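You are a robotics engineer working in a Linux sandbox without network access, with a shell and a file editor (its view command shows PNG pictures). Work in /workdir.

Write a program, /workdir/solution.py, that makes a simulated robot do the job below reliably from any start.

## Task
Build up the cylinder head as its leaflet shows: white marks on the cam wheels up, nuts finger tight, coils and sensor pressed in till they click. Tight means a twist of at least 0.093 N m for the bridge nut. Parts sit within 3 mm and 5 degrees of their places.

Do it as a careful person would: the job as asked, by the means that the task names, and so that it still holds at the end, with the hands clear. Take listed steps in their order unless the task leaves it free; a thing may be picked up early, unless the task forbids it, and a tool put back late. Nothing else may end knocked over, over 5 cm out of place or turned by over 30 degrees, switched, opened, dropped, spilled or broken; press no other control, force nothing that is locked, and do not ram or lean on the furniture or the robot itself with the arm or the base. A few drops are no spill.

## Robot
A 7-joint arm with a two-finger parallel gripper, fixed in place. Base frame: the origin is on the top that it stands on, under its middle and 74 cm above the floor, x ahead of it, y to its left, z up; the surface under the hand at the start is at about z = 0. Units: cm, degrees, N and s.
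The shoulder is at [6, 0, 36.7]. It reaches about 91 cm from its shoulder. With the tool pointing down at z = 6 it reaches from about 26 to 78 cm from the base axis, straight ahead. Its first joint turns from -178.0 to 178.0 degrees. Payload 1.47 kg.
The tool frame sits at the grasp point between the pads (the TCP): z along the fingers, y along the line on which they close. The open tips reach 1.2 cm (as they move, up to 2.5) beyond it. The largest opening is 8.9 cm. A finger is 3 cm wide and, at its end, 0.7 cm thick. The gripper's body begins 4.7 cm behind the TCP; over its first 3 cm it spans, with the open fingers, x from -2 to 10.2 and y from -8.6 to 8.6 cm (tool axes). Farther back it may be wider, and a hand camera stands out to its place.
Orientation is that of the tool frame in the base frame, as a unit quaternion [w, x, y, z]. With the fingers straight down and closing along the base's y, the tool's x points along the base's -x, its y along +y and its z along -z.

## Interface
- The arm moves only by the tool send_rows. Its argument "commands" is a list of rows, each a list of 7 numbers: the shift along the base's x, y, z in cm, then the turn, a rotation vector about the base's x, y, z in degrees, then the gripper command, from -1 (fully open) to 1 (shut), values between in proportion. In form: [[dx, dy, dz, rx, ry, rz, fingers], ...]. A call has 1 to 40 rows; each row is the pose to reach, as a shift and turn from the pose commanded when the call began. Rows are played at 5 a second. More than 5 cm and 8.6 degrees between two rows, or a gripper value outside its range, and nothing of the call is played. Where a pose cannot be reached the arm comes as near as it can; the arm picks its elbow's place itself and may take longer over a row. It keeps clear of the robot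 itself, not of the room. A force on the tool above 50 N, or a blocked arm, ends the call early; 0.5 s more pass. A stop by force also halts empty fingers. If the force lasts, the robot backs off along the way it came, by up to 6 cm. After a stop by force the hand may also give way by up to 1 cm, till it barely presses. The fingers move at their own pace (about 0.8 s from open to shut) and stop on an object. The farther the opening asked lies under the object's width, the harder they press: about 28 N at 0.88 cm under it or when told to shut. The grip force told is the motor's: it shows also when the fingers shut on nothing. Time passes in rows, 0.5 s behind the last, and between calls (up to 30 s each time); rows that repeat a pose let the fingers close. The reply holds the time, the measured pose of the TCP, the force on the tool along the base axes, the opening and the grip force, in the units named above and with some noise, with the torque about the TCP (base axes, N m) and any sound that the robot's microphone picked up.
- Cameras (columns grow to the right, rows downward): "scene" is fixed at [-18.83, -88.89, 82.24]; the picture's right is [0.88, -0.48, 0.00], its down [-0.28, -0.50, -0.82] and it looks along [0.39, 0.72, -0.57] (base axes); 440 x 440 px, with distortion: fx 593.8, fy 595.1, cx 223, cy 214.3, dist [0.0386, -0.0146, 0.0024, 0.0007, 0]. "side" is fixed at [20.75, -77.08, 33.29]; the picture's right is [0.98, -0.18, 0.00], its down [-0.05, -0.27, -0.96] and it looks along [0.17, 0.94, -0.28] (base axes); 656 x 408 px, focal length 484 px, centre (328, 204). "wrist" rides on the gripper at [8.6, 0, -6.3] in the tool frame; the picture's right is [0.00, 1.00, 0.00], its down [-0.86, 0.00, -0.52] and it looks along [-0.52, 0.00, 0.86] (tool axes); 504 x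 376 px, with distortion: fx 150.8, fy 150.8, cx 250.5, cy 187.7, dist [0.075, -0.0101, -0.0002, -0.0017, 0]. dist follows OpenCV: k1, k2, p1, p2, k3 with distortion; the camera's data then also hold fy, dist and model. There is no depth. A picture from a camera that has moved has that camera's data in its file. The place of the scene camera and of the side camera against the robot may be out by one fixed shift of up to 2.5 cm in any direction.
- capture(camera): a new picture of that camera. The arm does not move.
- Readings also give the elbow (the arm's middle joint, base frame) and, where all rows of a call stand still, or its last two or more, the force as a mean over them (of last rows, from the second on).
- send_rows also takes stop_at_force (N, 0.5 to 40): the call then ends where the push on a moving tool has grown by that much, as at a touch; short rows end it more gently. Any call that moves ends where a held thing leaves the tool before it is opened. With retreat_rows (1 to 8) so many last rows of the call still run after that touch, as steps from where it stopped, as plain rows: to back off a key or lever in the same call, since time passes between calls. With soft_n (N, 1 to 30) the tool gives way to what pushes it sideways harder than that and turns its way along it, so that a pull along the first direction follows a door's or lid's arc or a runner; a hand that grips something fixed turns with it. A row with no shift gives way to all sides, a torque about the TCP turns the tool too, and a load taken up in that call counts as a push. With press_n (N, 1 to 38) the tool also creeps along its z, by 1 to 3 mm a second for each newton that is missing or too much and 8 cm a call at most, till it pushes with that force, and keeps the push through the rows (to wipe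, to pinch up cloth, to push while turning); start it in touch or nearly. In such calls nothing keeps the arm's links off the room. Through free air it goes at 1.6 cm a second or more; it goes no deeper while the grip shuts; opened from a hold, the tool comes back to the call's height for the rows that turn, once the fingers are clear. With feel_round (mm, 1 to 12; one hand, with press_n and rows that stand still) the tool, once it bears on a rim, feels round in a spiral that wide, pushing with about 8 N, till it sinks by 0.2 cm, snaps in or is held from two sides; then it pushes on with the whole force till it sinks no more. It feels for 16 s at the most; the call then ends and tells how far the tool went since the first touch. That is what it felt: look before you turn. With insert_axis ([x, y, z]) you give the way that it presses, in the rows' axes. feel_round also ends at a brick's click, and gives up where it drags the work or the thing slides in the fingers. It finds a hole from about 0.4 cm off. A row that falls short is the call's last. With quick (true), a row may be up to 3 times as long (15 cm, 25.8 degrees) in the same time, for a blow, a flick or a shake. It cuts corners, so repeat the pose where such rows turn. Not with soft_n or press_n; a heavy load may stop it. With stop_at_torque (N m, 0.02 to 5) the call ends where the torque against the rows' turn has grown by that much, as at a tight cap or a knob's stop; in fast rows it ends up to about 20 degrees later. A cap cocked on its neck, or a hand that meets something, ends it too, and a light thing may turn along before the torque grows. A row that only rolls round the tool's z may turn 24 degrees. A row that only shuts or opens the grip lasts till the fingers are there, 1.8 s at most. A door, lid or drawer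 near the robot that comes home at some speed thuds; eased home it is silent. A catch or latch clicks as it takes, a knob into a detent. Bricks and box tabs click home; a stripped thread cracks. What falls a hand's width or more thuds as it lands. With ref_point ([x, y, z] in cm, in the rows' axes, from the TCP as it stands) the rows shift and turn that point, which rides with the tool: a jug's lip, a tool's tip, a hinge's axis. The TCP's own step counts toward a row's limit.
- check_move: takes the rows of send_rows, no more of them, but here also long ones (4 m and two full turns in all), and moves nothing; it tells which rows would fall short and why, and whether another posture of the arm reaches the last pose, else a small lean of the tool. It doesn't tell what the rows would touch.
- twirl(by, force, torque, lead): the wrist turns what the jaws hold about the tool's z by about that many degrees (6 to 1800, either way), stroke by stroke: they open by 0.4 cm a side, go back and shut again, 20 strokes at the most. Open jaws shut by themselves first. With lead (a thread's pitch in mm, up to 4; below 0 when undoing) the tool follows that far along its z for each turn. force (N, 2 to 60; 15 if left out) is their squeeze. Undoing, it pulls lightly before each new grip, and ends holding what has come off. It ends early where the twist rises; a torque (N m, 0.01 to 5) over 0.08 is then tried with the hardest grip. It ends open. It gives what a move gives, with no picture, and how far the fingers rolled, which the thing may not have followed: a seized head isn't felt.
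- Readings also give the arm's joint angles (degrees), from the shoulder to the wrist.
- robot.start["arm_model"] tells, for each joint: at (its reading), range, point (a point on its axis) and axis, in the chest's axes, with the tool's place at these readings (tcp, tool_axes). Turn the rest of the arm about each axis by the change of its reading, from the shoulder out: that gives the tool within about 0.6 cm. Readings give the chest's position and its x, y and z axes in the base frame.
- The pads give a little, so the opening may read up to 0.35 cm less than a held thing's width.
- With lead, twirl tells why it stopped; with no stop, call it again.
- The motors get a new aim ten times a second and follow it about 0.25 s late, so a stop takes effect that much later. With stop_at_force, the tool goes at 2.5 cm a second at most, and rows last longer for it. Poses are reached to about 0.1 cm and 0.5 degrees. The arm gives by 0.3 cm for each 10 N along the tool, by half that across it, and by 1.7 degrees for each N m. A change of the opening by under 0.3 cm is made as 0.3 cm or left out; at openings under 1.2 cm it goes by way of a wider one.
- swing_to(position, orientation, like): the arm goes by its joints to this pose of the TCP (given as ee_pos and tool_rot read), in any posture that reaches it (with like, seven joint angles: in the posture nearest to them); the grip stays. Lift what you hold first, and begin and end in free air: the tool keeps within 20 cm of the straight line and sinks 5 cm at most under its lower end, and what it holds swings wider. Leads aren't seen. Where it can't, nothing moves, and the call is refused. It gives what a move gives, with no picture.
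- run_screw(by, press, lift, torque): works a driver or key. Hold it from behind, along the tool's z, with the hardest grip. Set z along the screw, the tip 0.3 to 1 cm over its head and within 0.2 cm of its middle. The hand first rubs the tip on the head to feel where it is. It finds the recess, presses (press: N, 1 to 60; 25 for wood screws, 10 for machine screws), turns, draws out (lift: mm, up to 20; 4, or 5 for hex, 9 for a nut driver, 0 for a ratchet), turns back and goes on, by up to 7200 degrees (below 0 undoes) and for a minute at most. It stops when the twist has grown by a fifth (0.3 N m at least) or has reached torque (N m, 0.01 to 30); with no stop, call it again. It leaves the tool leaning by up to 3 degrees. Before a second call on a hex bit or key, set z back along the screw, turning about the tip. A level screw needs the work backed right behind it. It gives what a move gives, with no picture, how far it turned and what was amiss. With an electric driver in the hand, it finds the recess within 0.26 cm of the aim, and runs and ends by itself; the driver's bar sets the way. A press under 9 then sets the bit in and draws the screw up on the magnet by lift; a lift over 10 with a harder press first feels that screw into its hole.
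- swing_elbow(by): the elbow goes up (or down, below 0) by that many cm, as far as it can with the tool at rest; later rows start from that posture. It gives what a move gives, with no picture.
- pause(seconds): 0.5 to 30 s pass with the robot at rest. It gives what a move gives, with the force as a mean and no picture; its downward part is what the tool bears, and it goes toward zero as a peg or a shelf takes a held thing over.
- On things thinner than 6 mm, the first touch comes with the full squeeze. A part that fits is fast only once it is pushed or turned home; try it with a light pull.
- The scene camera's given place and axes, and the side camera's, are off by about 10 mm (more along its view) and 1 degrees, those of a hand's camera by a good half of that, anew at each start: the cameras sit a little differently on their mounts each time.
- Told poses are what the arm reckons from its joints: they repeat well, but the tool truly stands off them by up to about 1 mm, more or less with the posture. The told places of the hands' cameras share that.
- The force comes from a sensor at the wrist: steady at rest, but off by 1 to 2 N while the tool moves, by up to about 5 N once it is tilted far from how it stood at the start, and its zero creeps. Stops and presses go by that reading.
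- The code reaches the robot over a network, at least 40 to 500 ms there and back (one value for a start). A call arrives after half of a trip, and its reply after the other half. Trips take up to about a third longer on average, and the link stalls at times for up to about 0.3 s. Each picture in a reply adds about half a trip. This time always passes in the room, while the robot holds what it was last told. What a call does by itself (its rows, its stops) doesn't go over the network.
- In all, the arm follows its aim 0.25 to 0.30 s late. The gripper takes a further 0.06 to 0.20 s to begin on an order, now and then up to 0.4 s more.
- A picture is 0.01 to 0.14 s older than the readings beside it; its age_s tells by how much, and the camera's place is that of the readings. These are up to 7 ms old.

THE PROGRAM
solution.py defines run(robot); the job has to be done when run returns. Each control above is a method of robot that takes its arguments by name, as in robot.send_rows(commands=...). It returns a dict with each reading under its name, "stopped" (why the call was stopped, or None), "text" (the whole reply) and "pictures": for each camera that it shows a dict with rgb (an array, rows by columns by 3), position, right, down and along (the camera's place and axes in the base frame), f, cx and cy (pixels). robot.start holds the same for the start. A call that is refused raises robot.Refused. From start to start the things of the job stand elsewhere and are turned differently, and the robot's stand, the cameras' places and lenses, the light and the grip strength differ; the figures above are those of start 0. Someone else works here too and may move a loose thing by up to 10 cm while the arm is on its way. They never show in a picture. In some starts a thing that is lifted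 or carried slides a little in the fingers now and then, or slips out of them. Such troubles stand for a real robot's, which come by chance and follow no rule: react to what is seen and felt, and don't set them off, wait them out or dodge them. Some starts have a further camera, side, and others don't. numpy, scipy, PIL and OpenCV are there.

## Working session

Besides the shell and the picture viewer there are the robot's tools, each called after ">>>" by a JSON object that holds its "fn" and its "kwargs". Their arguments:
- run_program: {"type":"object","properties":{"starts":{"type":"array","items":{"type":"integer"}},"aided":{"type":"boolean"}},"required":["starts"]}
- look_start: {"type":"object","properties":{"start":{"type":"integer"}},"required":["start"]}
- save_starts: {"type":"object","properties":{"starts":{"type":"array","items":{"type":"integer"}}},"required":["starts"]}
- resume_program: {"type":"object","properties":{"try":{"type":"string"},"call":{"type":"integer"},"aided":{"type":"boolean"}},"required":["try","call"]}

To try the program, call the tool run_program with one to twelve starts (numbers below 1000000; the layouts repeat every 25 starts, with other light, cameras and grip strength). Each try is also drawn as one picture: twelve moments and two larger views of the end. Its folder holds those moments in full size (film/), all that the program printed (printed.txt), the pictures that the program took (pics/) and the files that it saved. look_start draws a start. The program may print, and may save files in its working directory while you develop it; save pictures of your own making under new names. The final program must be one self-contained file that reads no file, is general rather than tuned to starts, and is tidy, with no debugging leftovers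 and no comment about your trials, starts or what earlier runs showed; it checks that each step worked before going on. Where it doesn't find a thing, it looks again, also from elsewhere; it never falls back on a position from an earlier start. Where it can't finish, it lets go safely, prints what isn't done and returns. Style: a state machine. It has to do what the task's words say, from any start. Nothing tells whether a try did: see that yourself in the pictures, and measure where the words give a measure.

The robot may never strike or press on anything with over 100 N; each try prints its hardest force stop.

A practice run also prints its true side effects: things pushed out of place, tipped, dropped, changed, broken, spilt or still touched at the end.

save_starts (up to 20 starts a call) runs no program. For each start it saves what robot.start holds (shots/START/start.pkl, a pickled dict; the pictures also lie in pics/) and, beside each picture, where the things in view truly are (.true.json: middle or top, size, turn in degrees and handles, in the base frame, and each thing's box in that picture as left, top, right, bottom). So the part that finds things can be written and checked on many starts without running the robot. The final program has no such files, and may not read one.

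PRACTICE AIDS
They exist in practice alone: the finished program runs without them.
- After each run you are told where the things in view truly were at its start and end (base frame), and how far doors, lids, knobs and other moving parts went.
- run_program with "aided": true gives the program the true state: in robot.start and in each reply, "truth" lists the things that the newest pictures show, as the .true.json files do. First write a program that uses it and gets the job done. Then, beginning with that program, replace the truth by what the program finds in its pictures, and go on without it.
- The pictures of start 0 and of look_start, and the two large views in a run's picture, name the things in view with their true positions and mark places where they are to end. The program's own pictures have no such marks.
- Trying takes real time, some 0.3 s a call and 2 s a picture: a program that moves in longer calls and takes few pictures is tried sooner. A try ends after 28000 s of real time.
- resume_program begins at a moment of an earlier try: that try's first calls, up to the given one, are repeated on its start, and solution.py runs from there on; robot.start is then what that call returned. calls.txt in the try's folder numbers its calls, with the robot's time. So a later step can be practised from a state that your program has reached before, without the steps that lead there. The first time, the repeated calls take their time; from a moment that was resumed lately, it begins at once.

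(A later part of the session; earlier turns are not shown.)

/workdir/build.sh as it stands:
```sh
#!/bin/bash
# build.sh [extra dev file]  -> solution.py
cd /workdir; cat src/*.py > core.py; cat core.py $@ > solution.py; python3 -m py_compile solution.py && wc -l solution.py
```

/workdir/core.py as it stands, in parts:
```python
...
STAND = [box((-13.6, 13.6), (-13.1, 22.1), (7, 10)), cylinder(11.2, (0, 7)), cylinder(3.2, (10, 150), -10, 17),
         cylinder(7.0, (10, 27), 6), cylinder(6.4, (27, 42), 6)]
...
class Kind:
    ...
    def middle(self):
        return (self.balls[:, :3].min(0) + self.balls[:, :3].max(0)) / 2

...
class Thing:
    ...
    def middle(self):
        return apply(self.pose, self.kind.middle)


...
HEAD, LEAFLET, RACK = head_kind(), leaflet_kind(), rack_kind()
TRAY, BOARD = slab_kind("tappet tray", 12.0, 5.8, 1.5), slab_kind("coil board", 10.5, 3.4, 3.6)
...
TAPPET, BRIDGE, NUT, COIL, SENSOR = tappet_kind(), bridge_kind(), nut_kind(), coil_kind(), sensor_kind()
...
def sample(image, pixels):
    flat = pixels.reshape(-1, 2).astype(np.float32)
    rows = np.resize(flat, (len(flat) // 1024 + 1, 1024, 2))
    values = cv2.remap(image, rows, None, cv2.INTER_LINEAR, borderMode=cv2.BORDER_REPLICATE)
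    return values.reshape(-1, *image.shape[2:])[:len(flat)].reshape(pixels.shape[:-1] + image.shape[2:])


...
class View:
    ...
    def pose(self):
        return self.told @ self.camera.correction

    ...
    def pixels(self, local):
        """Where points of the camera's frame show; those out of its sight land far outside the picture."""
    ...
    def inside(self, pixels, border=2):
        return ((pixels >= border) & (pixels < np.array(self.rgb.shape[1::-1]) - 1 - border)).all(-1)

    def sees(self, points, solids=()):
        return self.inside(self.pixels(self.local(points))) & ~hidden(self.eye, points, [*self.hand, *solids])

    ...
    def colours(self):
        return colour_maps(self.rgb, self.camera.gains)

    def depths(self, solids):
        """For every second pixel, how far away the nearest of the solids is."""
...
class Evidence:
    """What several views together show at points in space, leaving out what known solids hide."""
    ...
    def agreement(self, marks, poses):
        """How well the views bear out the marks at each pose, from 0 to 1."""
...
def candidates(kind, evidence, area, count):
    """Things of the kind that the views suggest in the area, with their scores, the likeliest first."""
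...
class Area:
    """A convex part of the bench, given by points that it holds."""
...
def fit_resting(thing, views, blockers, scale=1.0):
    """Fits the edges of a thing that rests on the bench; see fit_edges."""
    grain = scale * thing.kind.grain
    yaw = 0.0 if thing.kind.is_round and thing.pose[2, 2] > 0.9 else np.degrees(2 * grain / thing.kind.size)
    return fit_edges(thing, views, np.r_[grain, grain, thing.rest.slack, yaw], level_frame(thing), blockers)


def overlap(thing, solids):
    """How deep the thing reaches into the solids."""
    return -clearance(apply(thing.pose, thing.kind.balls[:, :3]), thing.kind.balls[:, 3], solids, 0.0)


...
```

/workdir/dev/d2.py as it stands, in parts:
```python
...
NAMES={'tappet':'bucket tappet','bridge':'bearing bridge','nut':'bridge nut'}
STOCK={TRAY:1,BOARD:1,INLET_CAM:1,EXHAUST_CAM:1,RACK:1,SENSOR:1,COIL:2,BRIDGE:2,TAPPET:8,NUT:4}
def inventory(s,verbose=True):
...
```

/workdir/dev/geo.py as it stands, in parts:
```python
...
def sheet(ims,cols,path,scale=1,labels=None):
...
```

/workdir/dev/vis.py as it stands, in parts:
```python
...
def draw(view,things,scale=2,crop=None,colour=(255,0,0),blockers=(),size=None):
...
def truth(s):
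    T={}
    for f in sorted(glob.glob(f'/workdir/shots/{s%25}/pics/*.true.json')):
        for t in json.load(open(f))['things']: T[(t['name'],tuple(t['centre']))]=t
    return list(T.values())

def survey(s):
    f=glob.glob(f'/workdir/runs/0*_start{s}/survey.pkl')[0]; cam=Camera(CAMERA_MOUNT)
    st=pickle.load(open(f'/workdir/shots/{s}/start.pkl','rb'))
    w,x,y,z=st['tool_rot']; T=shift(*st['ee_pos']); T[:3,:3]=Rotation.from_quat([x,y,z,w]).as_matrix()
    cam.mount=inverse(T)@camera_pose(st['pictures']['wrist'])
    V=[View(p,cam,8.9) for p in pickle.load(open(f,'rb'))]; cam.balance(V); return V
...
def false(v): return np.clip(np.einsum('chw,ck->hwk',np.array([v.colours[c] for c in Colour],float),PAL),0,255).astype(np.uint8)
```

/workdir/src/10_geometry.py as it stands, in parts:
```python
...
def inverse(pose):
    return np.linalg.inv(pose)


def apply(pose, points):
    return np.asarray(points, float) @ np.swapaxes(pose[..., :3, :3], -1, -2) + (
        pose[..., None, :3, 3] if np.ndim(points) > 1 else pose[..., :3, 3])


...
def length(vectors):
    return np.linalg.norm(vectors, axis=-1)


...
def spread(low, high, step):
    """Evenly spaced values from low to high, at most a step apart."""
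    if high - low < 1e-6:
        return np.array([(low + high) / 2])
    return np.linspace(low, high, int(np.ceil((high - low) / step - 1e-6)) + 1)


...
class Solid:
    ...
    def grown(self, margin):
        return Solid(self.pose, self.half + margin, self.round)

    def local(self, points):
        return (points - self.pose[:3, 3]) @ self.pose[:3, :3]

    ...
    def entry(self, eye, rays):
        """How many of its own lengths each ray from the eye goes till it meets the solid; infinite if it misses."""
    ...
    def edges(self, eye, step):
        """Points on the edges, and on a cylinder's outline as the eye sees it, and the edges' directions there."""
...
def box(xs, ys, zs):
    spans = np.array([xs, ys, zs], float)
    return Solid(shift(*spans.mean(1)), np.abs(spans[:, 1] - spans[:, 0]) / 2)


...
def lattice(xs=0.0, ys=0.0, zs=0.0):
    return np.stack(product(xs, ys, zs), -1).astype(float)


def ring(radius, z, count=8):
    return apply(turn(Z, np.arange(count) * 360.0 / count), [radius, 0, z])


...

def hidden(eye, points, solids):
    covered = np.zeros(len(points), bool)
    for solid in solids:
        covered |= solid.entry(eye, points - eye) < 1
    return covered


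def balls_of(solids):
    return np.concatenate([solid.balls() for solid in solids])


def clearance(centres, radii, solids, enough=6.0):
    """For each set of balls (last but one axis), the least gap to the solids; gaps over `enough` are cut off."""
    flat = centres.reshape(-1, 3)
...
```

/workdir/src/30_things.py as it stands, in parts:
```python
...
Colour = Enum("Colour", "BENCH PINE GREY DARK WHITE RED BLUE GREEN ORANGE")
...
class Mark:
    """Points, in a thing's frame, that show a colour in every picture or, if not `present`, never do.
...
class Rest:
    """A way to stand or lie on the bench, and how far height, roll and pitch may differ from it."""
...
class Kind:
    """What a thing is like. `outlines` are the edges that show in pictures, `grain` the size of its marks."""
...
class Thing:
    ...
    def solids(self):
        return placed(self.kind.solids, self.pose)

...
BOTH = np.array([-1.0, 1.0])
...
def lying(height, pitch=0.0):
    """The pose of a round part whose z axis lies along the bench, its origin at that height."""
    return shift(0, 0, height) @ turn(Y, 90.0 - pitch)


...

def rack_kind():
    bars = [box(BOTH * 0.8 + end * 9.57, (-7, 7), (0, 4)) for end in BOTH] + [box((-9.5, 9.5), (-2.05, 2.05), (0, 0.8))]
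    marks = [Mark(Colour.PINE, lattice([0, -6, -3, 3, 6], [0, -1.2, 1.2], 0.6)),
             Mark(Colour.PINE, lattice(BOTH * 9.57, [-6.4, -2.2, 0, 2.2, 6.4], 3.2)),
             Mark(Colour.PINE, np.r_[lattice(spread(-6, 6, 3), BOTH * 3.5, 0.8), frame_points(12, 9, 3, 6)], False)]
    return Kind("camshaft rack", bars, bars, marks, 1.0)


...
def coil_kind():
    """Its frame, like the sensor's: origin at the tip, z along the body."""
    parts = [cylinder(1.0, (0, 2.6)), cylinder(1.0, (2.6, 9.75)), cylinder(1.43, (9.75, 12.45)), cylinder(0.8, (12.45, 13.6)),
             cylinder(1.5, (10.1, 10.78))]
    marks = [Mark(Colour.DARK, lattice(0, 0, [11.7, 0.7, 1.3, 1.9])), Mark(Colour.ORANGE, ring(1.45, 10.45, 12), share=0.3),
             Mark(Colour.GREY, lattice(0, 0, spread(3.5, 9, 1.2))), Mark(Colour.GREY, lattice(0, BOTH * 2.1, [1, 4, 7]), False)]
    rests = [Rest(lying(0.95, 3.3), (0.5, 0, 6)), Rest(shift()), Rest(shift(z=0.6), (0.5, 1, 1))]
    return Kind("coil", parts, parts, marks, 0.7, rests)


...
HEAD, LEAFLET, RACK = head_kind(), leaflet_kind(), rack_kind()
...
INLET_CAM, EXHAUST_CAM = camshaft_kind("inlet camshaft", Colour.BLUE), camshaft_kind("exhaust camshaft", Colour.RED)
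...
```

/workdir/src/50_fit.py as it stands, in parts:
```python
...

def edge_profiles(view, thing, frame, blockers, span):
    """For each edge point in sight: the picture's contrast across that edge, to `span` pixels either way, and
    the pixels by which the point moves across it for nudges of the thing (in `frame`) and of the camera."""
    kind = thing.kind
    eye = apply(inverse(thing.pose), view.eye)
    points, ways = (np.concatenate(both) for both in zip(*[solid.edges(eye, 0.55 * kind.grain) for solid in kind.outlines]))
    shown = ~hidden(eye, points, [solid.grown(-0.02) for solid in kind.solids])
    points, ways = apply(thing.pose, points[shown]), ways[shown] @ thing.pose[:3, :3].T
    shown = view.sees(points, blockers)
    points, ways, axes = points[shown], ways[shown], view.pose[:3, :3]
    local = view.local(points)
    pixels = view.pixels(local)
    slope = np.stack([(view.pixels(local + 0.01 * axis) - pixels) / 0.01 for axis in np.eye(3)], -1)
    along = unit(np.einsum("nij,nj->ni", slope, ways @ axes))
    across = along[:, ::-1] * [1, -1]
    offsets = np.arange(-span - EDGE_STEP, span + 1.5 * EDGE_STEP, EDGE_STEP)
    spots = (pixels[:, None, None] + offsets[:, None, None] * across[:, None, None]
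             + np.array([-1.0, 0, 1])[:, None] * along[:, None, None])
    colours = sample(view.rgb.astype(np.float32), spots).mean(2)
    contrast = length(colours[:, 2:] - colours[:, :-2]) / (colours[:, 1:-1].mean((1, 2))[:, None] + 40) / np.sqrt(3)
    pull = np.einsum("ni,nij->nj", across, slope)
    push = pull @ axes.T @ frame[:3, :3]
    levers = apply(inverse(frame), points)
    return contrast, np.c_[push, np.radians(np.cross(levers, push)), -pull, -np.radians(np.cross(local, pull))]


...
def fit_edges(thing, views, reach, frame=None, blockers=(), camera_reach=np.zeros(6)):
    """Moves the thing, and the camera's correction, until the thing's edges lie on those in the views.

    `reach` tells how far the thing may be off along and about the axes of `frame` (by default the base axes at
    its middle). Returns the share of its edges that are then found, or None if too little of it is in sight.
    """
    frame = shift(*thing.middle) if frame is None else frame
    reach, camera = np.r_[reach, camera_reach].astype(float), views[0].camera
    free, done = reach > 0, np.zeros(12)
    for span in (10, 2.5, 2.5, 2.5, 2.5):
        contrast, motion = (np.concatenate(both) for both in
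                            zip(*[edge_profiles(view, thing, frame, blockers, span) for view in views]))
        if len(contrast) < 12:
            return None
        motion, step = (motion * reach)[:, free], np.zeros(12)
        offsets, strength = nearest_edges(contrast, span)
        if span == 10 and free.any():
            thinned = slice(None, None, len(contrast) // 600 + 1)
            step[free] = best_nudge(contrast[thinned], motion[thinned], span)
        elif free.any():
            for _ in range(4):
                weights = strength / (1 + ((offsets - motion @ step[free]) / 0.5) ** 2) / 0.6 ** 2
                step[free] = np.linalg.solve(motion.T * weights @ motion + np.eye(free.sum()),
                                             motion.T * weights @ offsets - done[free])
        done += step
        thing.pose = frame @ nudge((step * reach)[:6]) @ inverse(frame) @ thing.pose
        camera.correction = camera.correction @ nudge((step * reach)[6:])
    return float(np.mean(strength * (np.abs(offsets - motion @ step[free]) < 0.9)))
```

```bash
cd /workdir && python3 - <<'E'
s=open('/workdir/src/10_geometry.py').read()
a=s.index('def hidden('); b=s.index('def balls_of')
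s=s[:a]+'''def hidden(eye, points, solids):
    """Which of the points lie behind a solid, as the eye sees them."""
    covered = np.zeros(len(points), bool)
    if len(points) and solids:
        rays = points - eye
        middles, sizes = np.array([s.pose[:3, 3] for s in solids]) - eye, length(np.array([s.half for s in solids]))
        nearest = np.clip(middles @ rays.T / np.sum(rays ** 2, 1), 0, 1)[..., None] * rays
        for k in np.flatnonzero(length(nearest - middles[:, None]).min(1) < sizes):
            covered |= solids[k].entry(eye, rays) < 1
    return covered


'''+s[b:]
open('/workdir/src/10_geometry.py','w').write(s)
s=open('/workdir/src/50_fit.py').read()
a=s.index('def edge_profiles'); b=s.index('    local = view.local(points)')
s=s[:a]+'''def edges_in_sight(view, thing, blockers):
    """Points on those of the thing's edges that the view shows, and the edges' directions, in the thing's frame."""
    kind, eye = thing.kind, apply(inverse(thing.pose), view.eye)
    points, ways = (np.concatenate(both) for both in zip(*[solid.edges(eye, 0.55 * kind.grain) for solid in kind.outlines]))
    shown = np.flatnonzero(view.sees(apply(thing.pose, points), blockers))
    shown = shown[~hidden(eye, points[shown], [solid.grown(-0.02) for solid in kind.solids])]
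    return points[shown], ways[shown]


def edge_profiles(view, pose, points, ways, frame, span):
    """For each edge point: the picture's contrast across that edge, to `span` pixels either way, and the
    pixels by which the point moves across it for nudges of the thing (in `frame`) and of the camera."""
    points, ways, axes = apply(pose, points), ways @ pose[:3, :3].T, view.pose[:3, :3]
'''+s[b:]
s=s.replace('''    for span in (10, 2.5, 2.5, 2.5, 2.5):
        contrast, motion = (np.concatenate(both) for both in
                            zip(*[edge_profiles(view, thing, frame, blockers, span) for view in views]))
        if len(contrast) < 12:
            return None
''','''    for turn_number, span in enumerate((10, 2.5, 2.5, 2.5, 2.5)):
        if turn_number < 2:
            seen = [(view, edges_in_sight(view, thing, blockers)) for view in views]
            if sum(len(points) for _, (points, _) in seen) < 12:
                return None
        profiles = [edge_profiles(view, thing.pose, *edges, frame, span) for view, edges in seen if len(edges[0])]
        contrast, motion = (np.concatenate(both) for both in zip(*profiles))
''')
s=s.replace("sample(view.rgb.astype(np.float32), spots).mean(2)","sample(view.rgb, spots).mean(2)")
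open('/workdir/src/50_fit.py','w').write(s)
s=open('/workdir/src/30_things.py').read()
a=s.index('def rack_kind'); b=s.index('    marks = [Mark(Colour.PINE, lattice([0, -6')
s=s[:a]+'''def rack_kind():
    spine = box((-9.5, 9.5), (-2.05, 2.05), (0, 0.8))
    bars = [box(BOTH * 0.8 + end * 9.57, ys, (0, z)) for end in BOTH
            for ys, z in (((-7, 7), 2.7), ((-7, -5.9), 4), ((-3.3, 3.3), 4), ((5.9, 7), 4))]
    outlines = [spine] + [box(BOTH * 0.8 + end * 9.57, (-7, 7), (0, 4)) for end in BOTH]
'''+s[b:]
s=s.replace('Kind("camshaft rack", bars, bars,','Kind("camshaft rack", [spine, *bars], outlines,')
a=s.index('    marks = [Mark(Colour.DARK, lattice(0, 0, [11.7'); b=s.index('    rests = [Rest(lying(0.95')
s=s[:a]+'''    marks = [Mark(Colour.GREY, lattice(0, 0, [11.7, 12.9, 0.8, 1.8])), Mark(Colour.ORANGE, ring(1.45, 10.45, 12), share=0.25),
             Mark(Colour.DARK, lattice(0, 0, [0.7, 1.3, 1.9, 11.7]), share=0.7),
             Mark(Colour.GREY, lattice(0, 0, spread(3.5, 9, 1.2)), share=0.4),
             Mark(Colour.GREY, lattice(0, BOTH * 2.1, [1, 4, 7]), False)]
'''+s[b:]
open('/workdir/src/30_things.py','w').write(s)
s=open('/workdir/dev/d2.py').read()
s=s.replace("INLET_CAM:1,EXHAUST_CAM:1,RACK:1","RACK:1,INLET_CAM:1,EXHAUST_CAM:1")
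open('/workdir/dev/d2.py','w').write(s)
E
./build.sh; export OMP_NUM_THREADS=1 OPENBLAS_NUM_THREADS=1; cat > dev/d2all.sh <<'E'
export OMP_NUM_THREADS=1 OPENBLAS_NUM_THREADS=1; cd /workdir
(python3 dev/d2.py 0 1 2 3 4 5 6 7 8 9 10 11 > /tmp/a.txt 2>&1 & python3 dev/d2.py 12 13 14 15 16 17 18 19 20 21 22 23 > /tmp/b.txt 2>&1; wait); cat /tmp/a.txt /tmp/b.txt
E
bash dev/d2all.sh
```

```text
932 solution.py
0 head 0.61 0.5 |tap .81/.48 |coi .82/.67 |cam .64/.00 |inl .76/.00 e0.4 |exh .74/.00 e0.4 |sen .75/.00 |coi .47/.00 |bri .85/.39 e0.3 |tap .77/.00 e0.4 |nut .70/.45 e0.4 10s
1 head 0.53 1.2 |tap .86/.00 |coi .80/.61 |cam .74/.00 |inl .69/.00 e0.5 |exh .63/.00 e0.7 |sen .71/.00 |coi .36/.32 |bri .84/.00 e0.3 |tap .69/.45 e0.5 |nut .42/.35 e7.4 8s
2 head 0.55 1.2 |tap .85/.50 |coi .82/.56 |cam .70/.00 |inl .67/.42 e0.3 |exh .68/.00 e0.3 |sen .76/.00 |coi .46/.00 n1 |bri .73/.52 e0.3 |tap .52/.51 e12.9 |nut .60/.51 e31.5 10s
3 head 0.57 0.4 |tap .79/.48 |coi .81/.61 |cam .57/.00 |inl .61/.00 e0.5 |exh .63/.00 e0.5 |sen .68/.00 |coi .64/.00 |bri .86/.00 e0.3 |tap .70/.00 e0.5 |nut .56/.48 e0.4 10s
4 head 0.61 1.2 |tap .81/.50 |coi .84/.56 |cam .66/.00 |inl .75/.44 e0.3 |exh .71/.00 e0.4 |sen .80/.00 |coi .46/.37 |bri .83/.62 e0.3 |tap .83/.50 e0.3 |nut .75/.68 e20.4 10s
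5 head 0.58 0.8 |tap .78/.45 |coi .79/.54 |cam .67/.00 |inl .65/.00 e0.3 |exh .64/.00 e0.5 |sen .68/.00 |coi .58/.28 |bri .69/.00 e0.3 |tap .77/.00 e0.6 |nut .61/.47 e0.4 10s
6 head 0.61 0.5 |tap .86/.00 |coi .84/.57 |cam .82/.00 |inl .71/.00 e0.2 |exh .70/.00 e0.3 |sen .77/.00 |coi .54/.00 |bri .79/.00 e0.2 |tap .84/.47 e0.4 |nut .40/.22 e0.4 10s
7 head 0.60 0.3 |tap .86/.00 |coi .84/.42 |cam .73/.00 |inl .76/.00 e0.4 |exh .72/.00 e0.4 |sen .79/.00 |coi .55/.00 |bri .82/.54 e0.4 |tap .86/.00 n7 e21.3 |nut .65/.47 e0.5 10s
8 head 0.56 1.1 |tap .84/.00 |coi .79/.60 |cam .75/.00 |inl .77/.00 e0.4 |exh .74/.00 e0.8 |sen .77/.00 |coi .45/.43 |bri .86/.59 e0.4 |tap .78/.49 e0.6 |nut .72/.48 e0.5 10s
9 head 0.61 0.7 |tap .89/.00 |coi .84/.00 |cam .78/.00 |inl .76/.00 e0.2 |exh .73/.00 e0.4 |sen .74/.00 |coi .35/.00 |bri .81/.00 e0.4 |tap .88/.00 e0.4 |nut .64/.44 e0.4 10s
10 head 0.59 0.6 |tap .72/.00 |coi .76/.00 |cam .59/.00 |inl .57/.00 e0.4 |exh 1.00/.00 n0 e99.0 |sen .61/.00 |coi .51/.00 n1 |bri .63/.00 e0.5 |tap .63/.52 e0.5 |nut .52/.49 e19.1 9s
11 head 0.53 0.6 |tap .79/.46 |coi .80/.59 |cam .62/.00 |inl .69/.00 e0.4 |exh .68/.00 e0.5 |sen .61/.00 |coi .52/.00 |bri .79/.55 e0.2 |tap .67/.28 e0.5 |nut .66/.39 e0.4 10s
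12 head 0.69 0.5 |tap .81/.00 |coi .80/.48 |cam .59/.00 |inl .68/.00 e0.5 |exh .63/.00 e0.4 |sen .69/.00 |coi .57/.00 n1 |bri .74/.00 e0.3 |tap .79/.55 e0.7 |nut .61/.37 e0.4 9s
13 head 0.56 0.4 |tap .90/.50 |coi .84/.64 |cam .75/.00 |inl .76/.00 e0.3 |exh .74/.00 e0.3 |sen .76/.29 |coi .65/.20 |bri .81/.00 e0.3 |tap .78/.00 e0.5 |nut .56/.51 e0.4 10s
14 head 0.53 1.1 |tap .48/.47 |coi .59/.54 |cam .55/.00 |inl .53/.00 e1.7 |exh .54/.00 e1.2 |sen .36/.34 |coi .26/.00 n1 |bri .64/.48 e0.3 |tap .40/.00 n6 e38.6 |nut .43/.43 e59.3 9s
15 head 0.56 0.8 |tap .78/.46 |coi .81/.62 |cam .57/.00 |inl .62/.00 e0.5 |exh .59/.00 e0.7 |sen .66/.00 |coi .61/.00 |bri .76/.00 e0.3 |tap .69/.46 e0.5 |nut .64/.50 e0.4 10s
16 head 0.59 0.7 |tap .87/.00 |coi .88/.42 |cam .70/.00 |inl .69/.00 e0.5 |exh .73/.00 e0.4 |sen .75/.00 |coi .56/.00 |bri .77/.52 e0.3 |tap .82/.00 e0.6 |nut .65/.51 e0.4 10s
17 head 0.54 0.4 |tap .83/.00 |coi .83/.56 |cam .64/.00 |inl .58/.00 e0.6 |exh .59/.00 e0.6 |sen .70/.00 |coi .52/.27 |bri .79/.00 e0.2 |tap .67/.00 e0.7 |nut .59/.49 e0.4 9s
18 head 0.60 0.4 |tap .88/.00 |coi .85/.57 |cam .71/.00 |inl .68/.00 e0.3 |exh .68/.00 e0.5 |sen .76/.00 |coi .49/.00 |bri .77/.00 e0.2 |tap .78/.00 e0.4 |nut .67/.42 e0.4 9s
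19 head 0.68 0.4 |tap .83/.00 |coi .82/.00 |cam .69/.00 |inl .73/.00 e0.6 |exh .69/.00 e0.5 |sen .74/.00 |coi .55/.00 |bri .79/.00 e0.4 |tap .91/.63 e0.4 |nut .61/.00 e0.4 9s
20 head 0.59 0.5 |tap .90/.00 |coi .83/.58 |cam .72/.00 |inl .70/.00 e0.4 |exh .65/.00 e0.5 |sen .70/.00 |coi .52/.00 |bri .79/.50 e0.3 |tap .84/.42 e0.5 |nut .68/.54 e0.4 9s
21 head 0.59 0.4 |tap .83/.50 |coi .83/.61 |cam .69/.00 |inl .73/.00 e0.4 |exh .70/.00 e0.5 |sen .74/.26 |coi .56/.00 |bri .76/.00 e0.4 |tap .81/.55 e0.5 |nut .70/.37 e0.4 9s
22 head 0.62 0.6 |tap .86/.48 |coi .83/.00 |cam .52/.00 |inl .67/.00 e0.5 |exh .71/.00 e0.5 |sen .72/.17 |coi .46/.40 |bri .78/.00 e0.4 |tap .76/.00 e0.5 |nut .61/.40 e0.4 11s
23 head 0.53 0.8 |tap .81/.47 |coi .78/.54 |cam .64/.00 |inl .65/.00 e0.2 |exh .57/.00 e0.2 |sen .67/.00 |coi .52/.00 |bri .70/.00 e0.2 |tap .65/.33 e0.6 |nut .66/.43 e0.4 10s
```

```bash
cd /workdir && cat >> dev/vis.py <<'E'
KINDS={k.name:k for k in (HEAD,LEAFLET,RACK,TRAY,BOARD,INLET_CAM,EXHAUST_CAM,TAPPET,BRIDGE,NUT,COIL,SENSOR)}
def load(s):
    V=survey(s); T,c,a=pickle.load(open(f'/workdir/dev/inv{s}.pkl','rb')); V[0].camera.correction=c
    return V,[Thing(KINDS[n],p,KINDS[n].rests[r],sc) for n,p,sc,r in T],Area(a)
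def mosaic(V,things,area=None,res=.18,z=1.5,marks=(),lim=None):
    lo,hi=(area.hull.min_bound-3,area.hull.max_bound+3) if lim is None else map(np.array,lim)
    xs=np.arange(hi[0],lo[0],-res); ys=np.arange(hi[1],lo[1],-res); P=lattice(xs,ys,z)
    best=np.zeros(len(P)); im=np.zeros((len(P),3)); big=STAND[:1]+STAND[3:]+[t.solids[0] for t in things if t.kind is LEAFLET]
    for v in V:
        d=P-v.eye; w=(-d[:,2]/length(d))**2/length(d); uv=v.pixels(v.local(P)); ok=v.inside(uv); c,r=(uv*ok[:,None]).astype(int).T
        w=w*ok*(length(d)<v.depths(v.hand+big)[r//2,c//2]); m=w>best; best[m]=w[m]
        g=110/np.median(v.rgb[...,1][v.colours[Colour.BENCH]>200]) if (v.colours[Colour.BENCH]>200).any() else 1
        im[m]=sample(v.rgb,uv[m])*g
    im=np.ascontiguousarray(np.clip(im,0,255).reshape(len(xs),len(ys),3).astype(np.uint8))
    px=lambda p:np.stack([(hi[1]-p[...,1])/res,(hi[0]-p[...,0])/res],-1).astype(np.int32)
    if area is not None: cv2.polylines(im,[px(area.hull.points[area.hull.vertices])],True,(0,255,0),1)
    for t in things:
        B=t.kind.balls; pts=(apply(t.pose,B[:,:3])[:,None]+ring(1,0,12)*(B[:,3,None,None]+.3)).reshape(-1,3)
        cv2.polylines(im,[cv2.convexHull(px(pts))],True,(0,255,255),1); cv2.putText(im,f'{t.kind.name[0]}{t.score*100:.0f}',tuple(px(t.middle)+[8,0]),0,.36,(255,255,0),1)
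    for m in marks: cv2.drawMarker(im,tuple(px(np.array(m))),(255,0,0),1,7,1)
    return im
E
cat > dev/d3.py <<'E'
from vis import *
ims=[]
for s in map(int,sys.argv[1:]):
    V,T,a=load(s); ims.append(mosaic(V,T,a,marks=[t['centre'] for t in truth(s)],res=.17))
sheet(ims,2,'v/a.png',labels=sys.argv[1:])
E
python3 dev/d3.py 1 2 4 7 10 12
```

```text
(no output)
```

View /workdir/v/a.png

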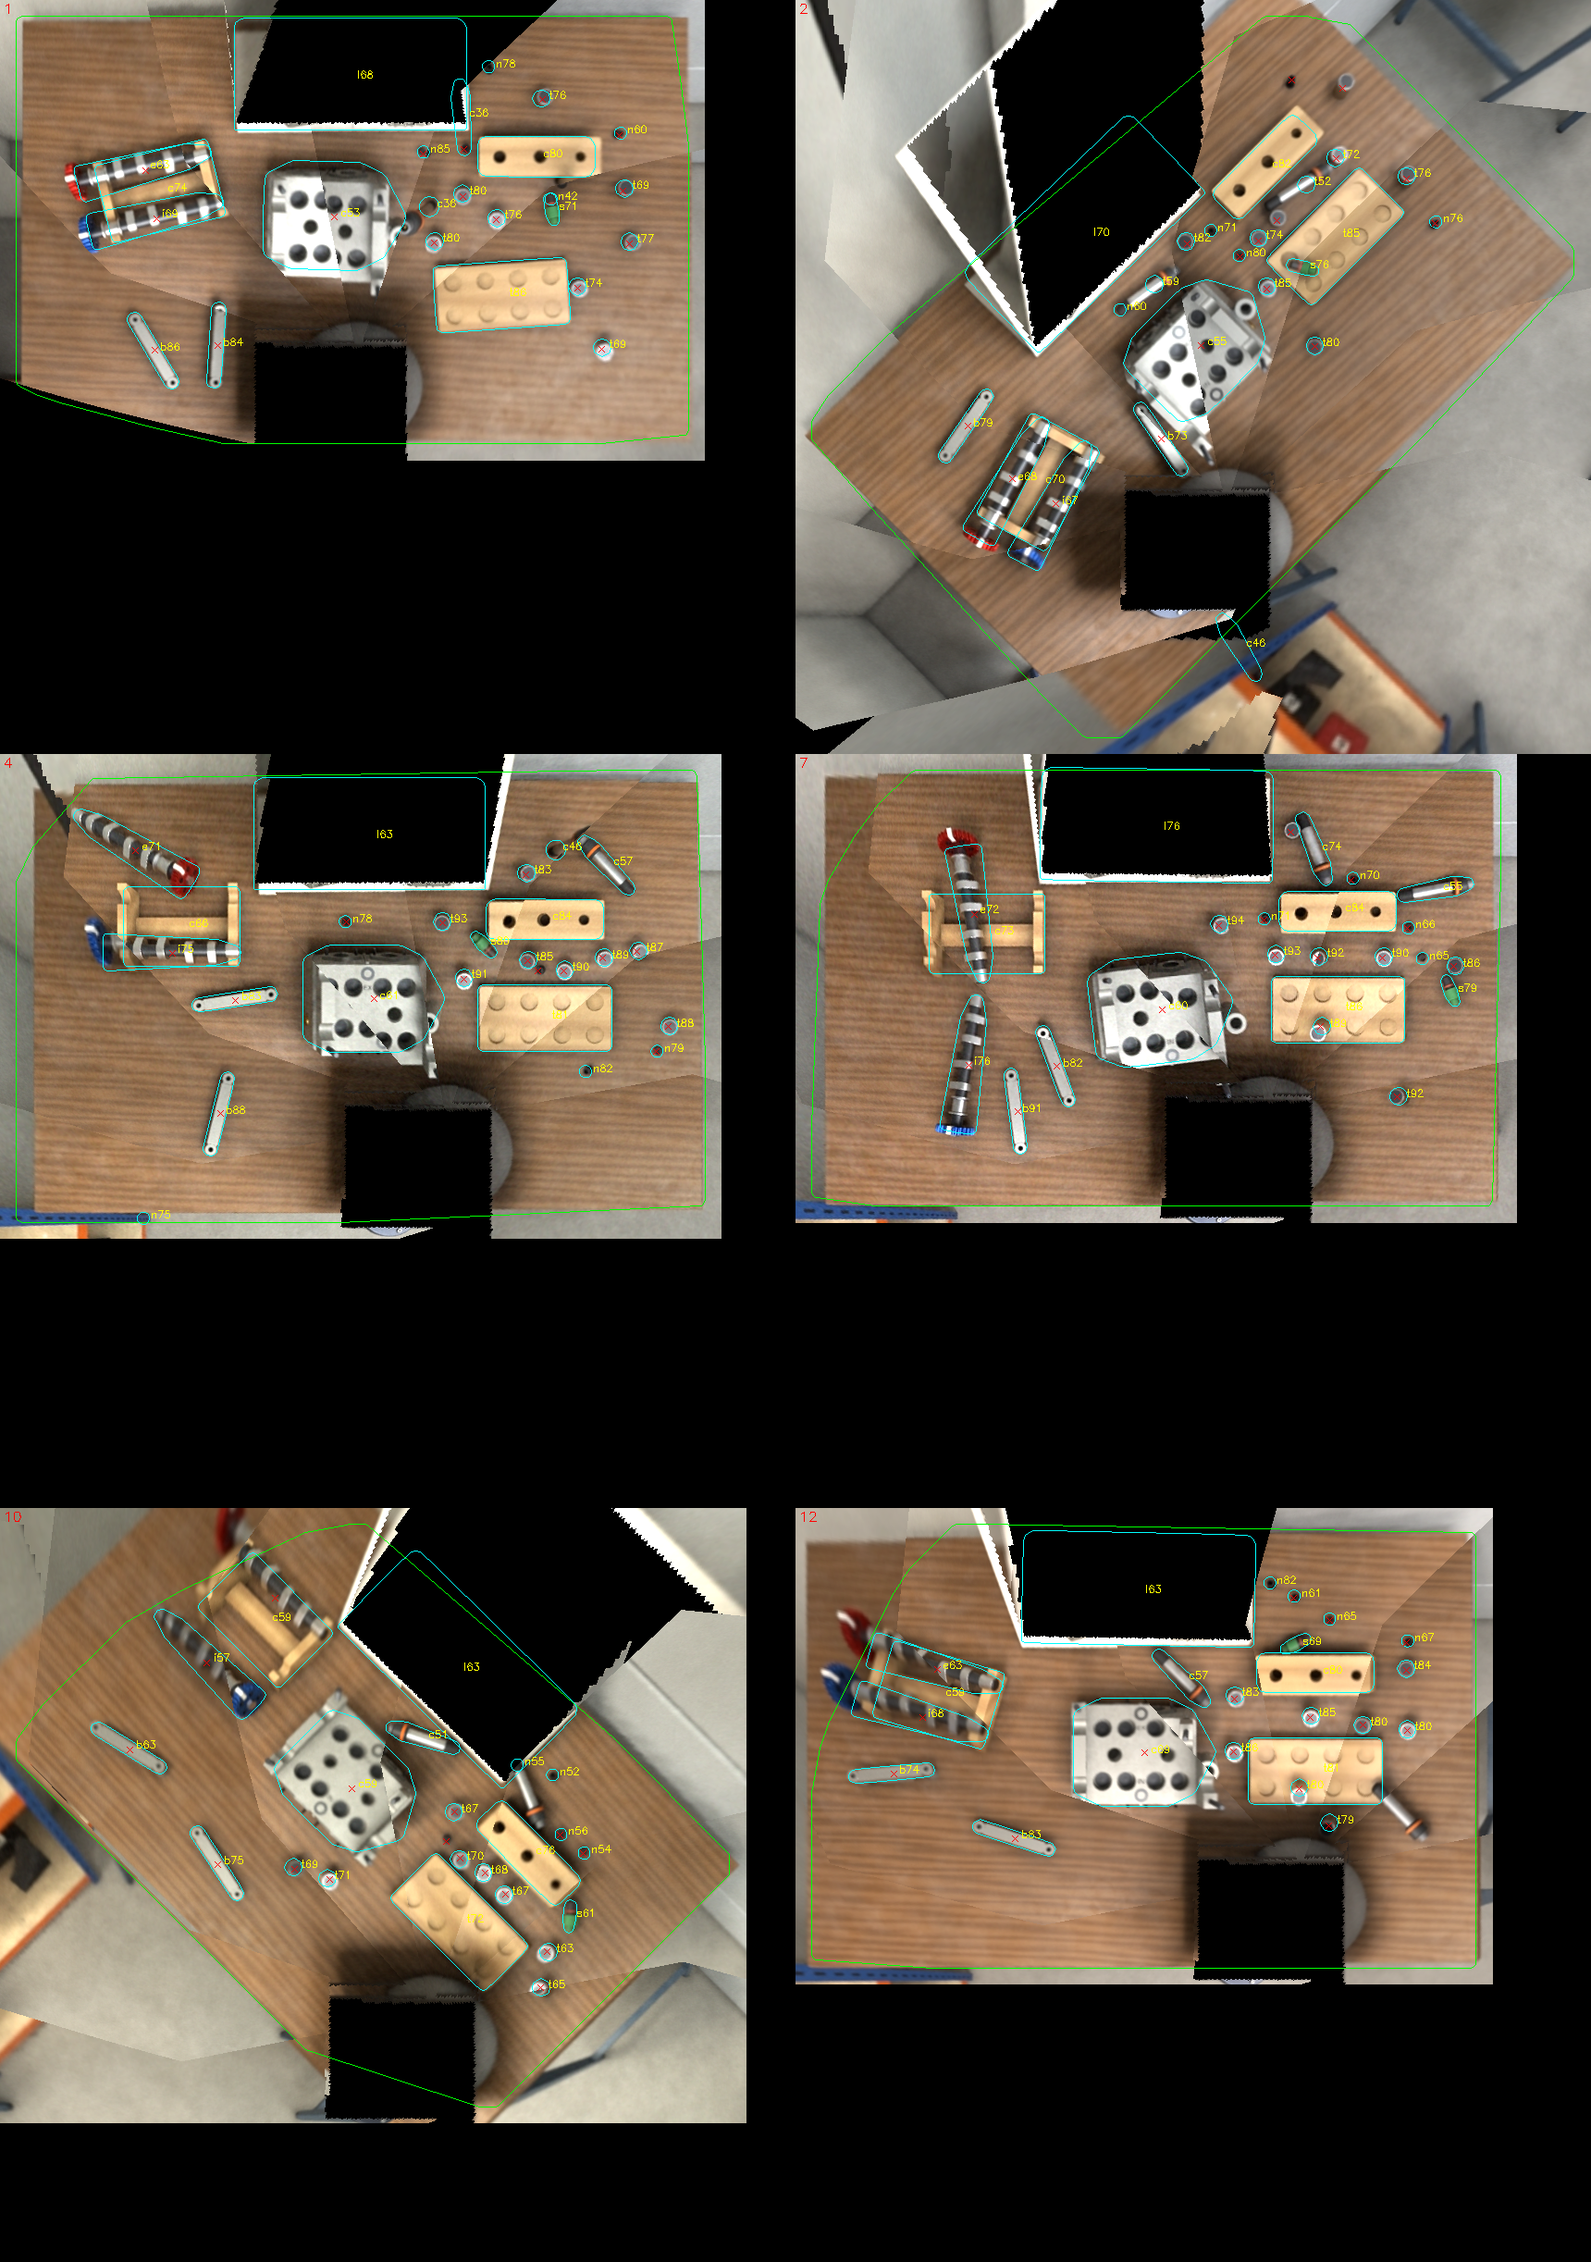

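```bash
cd /workdir && export OMP_NUM_THREADS=1; cat > dev/d4.py <<'E'
from vis import *
ims=[]
for s in map(int,sys.argv[1:]):
    V,T,a=load(s); E=Evidence(V,STAND+[x for t in T if t.kind in (HEAD,LEAFLET,TRAY,BOARD,RACK,INLET_CAM,EXHAUST_CAM,SENSOR) for x in t.solids])
    C=candidates(COIL,E,a,6); done=[]
    for sc,t in C:
        if any(length(t.middle-d)<2 for d in done) or len(done)>2: continue
        done.append(t.middle); q=fit_resting(t,V,E.solids)
        print(s,round(sc,2),t.middle.round(1),COIL.rests.index(t.rest),[round(float(E.agreement([m],t.pose[None])[0]),2) for m in COIL.marks],round(q or 0,2),round(overlap(t,E.solids),1))
        v=sorted(V,key=lambda v:length(v.eye-t.middle)+100*(1-v.sees(apply(t.pose,lattice(0,0,[1,12])),E.solids).mean()))[0]
        im=draw(v,[t],crop=6,size=200,colour=(0,255,255)); rgb=v.rgb; v.rgb=false(v); ims.append(np.vstack([im,draw(v,[t],crop=6,size=200,colour=(0,255,255))])); v.rgb=rgb
sheet(ims,9,'v/a.png')
E
python3 dev/d4.py 1 2 9 10 12 22
```

```text
1 0.67 [ 46.9 -15.8   1.5] 0 [0.42, 0.18, 0.51, 0.69, 0.83] 0.26 1.4
1 0.59 [ 50.2 -19.4   1.5] 0 [0.48, 0.25, 0.72, 0.64, 0.85] 0.3 1.8
1 0.55 [ 53.1 -19.3   1.2] 0 [0.29, 0.27, 0.35, 0.35, 0.75] 0.53 1.4
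2 0.73 [-20.   -2.8   1.6] 0 [0.76, 0.35, 0.88, 1.0, 0.67] 0.31 -0.0
2 0.68 [-17.6  -3.6   1.9] 0 [0.54, 0.33, 0.98, 0.96, 0.33] 0.33 -0.0
2 0.65 [-19.1  -0.7   1.1] 0 [0.55, 0.28, 0.94, 1.0, 0.32] 0.27 -0.0
9 0.9 [42.4  8.1  1.3] 0 [0.97, 1.0, 0.15, 1.0, 0.81] 0.69 0.1
9 0.72 [ 54.4 -16.7   1.2] 0 [0.98, 0.04, 0.33, 1.0, 0.93] 0.69 -0.0
9 0.59 [11.7  4.   1.6] 0 [0.66, 0.27, 0.87, 0.54, 0.89] 0.3 2.2
10 0.87 [56.4  1.5  1.1] 0 [0.97, 1.0, 0.17, 1.0, 0.87] 0.51 -0.0
10 0.68 [ 39.4 -19.4   0.8] 0 [0.18, 0.88, 0.37, 0.59, 0.71] 0.33 1.6
10 0.67 [58.4  7.7  1.5] 0 [0.66, 0.81, 0.27, 0.92, 0.81] 0.35 0.1
12 0.94 [41.6 21.5  1.3] 0 [0.96, 1.0, 0.21, 1.0, 0.94] 0.58 -0.0
12 0.61 [ 8.5 -7.9  2.1] 0 [0.45, 0.27, 0.58, 0.52, 0.75] 0.27 2.1
12 0.6 [11.3  0.2  1.6] 0 [0.58, 0.3, 0.61, 0.99, 0.87] 0.31 2.4
22 0.97 [  7.4 -47.4   1.3] 0 [0.95, 0.7, 0.93, 1.0, 0.94] 0.66 -0.0
22 0.89 [ 42.9 -12.7   1.2] 0 [0.97, 0.69, 0.11, 1.0, 0.94] 0.57 -0.0
22 0.66 [-20.1  -5.6   1.3] 0 [0.62, 0.35, 1.0, 1.0, 0.62] 0.22 -0.0
```

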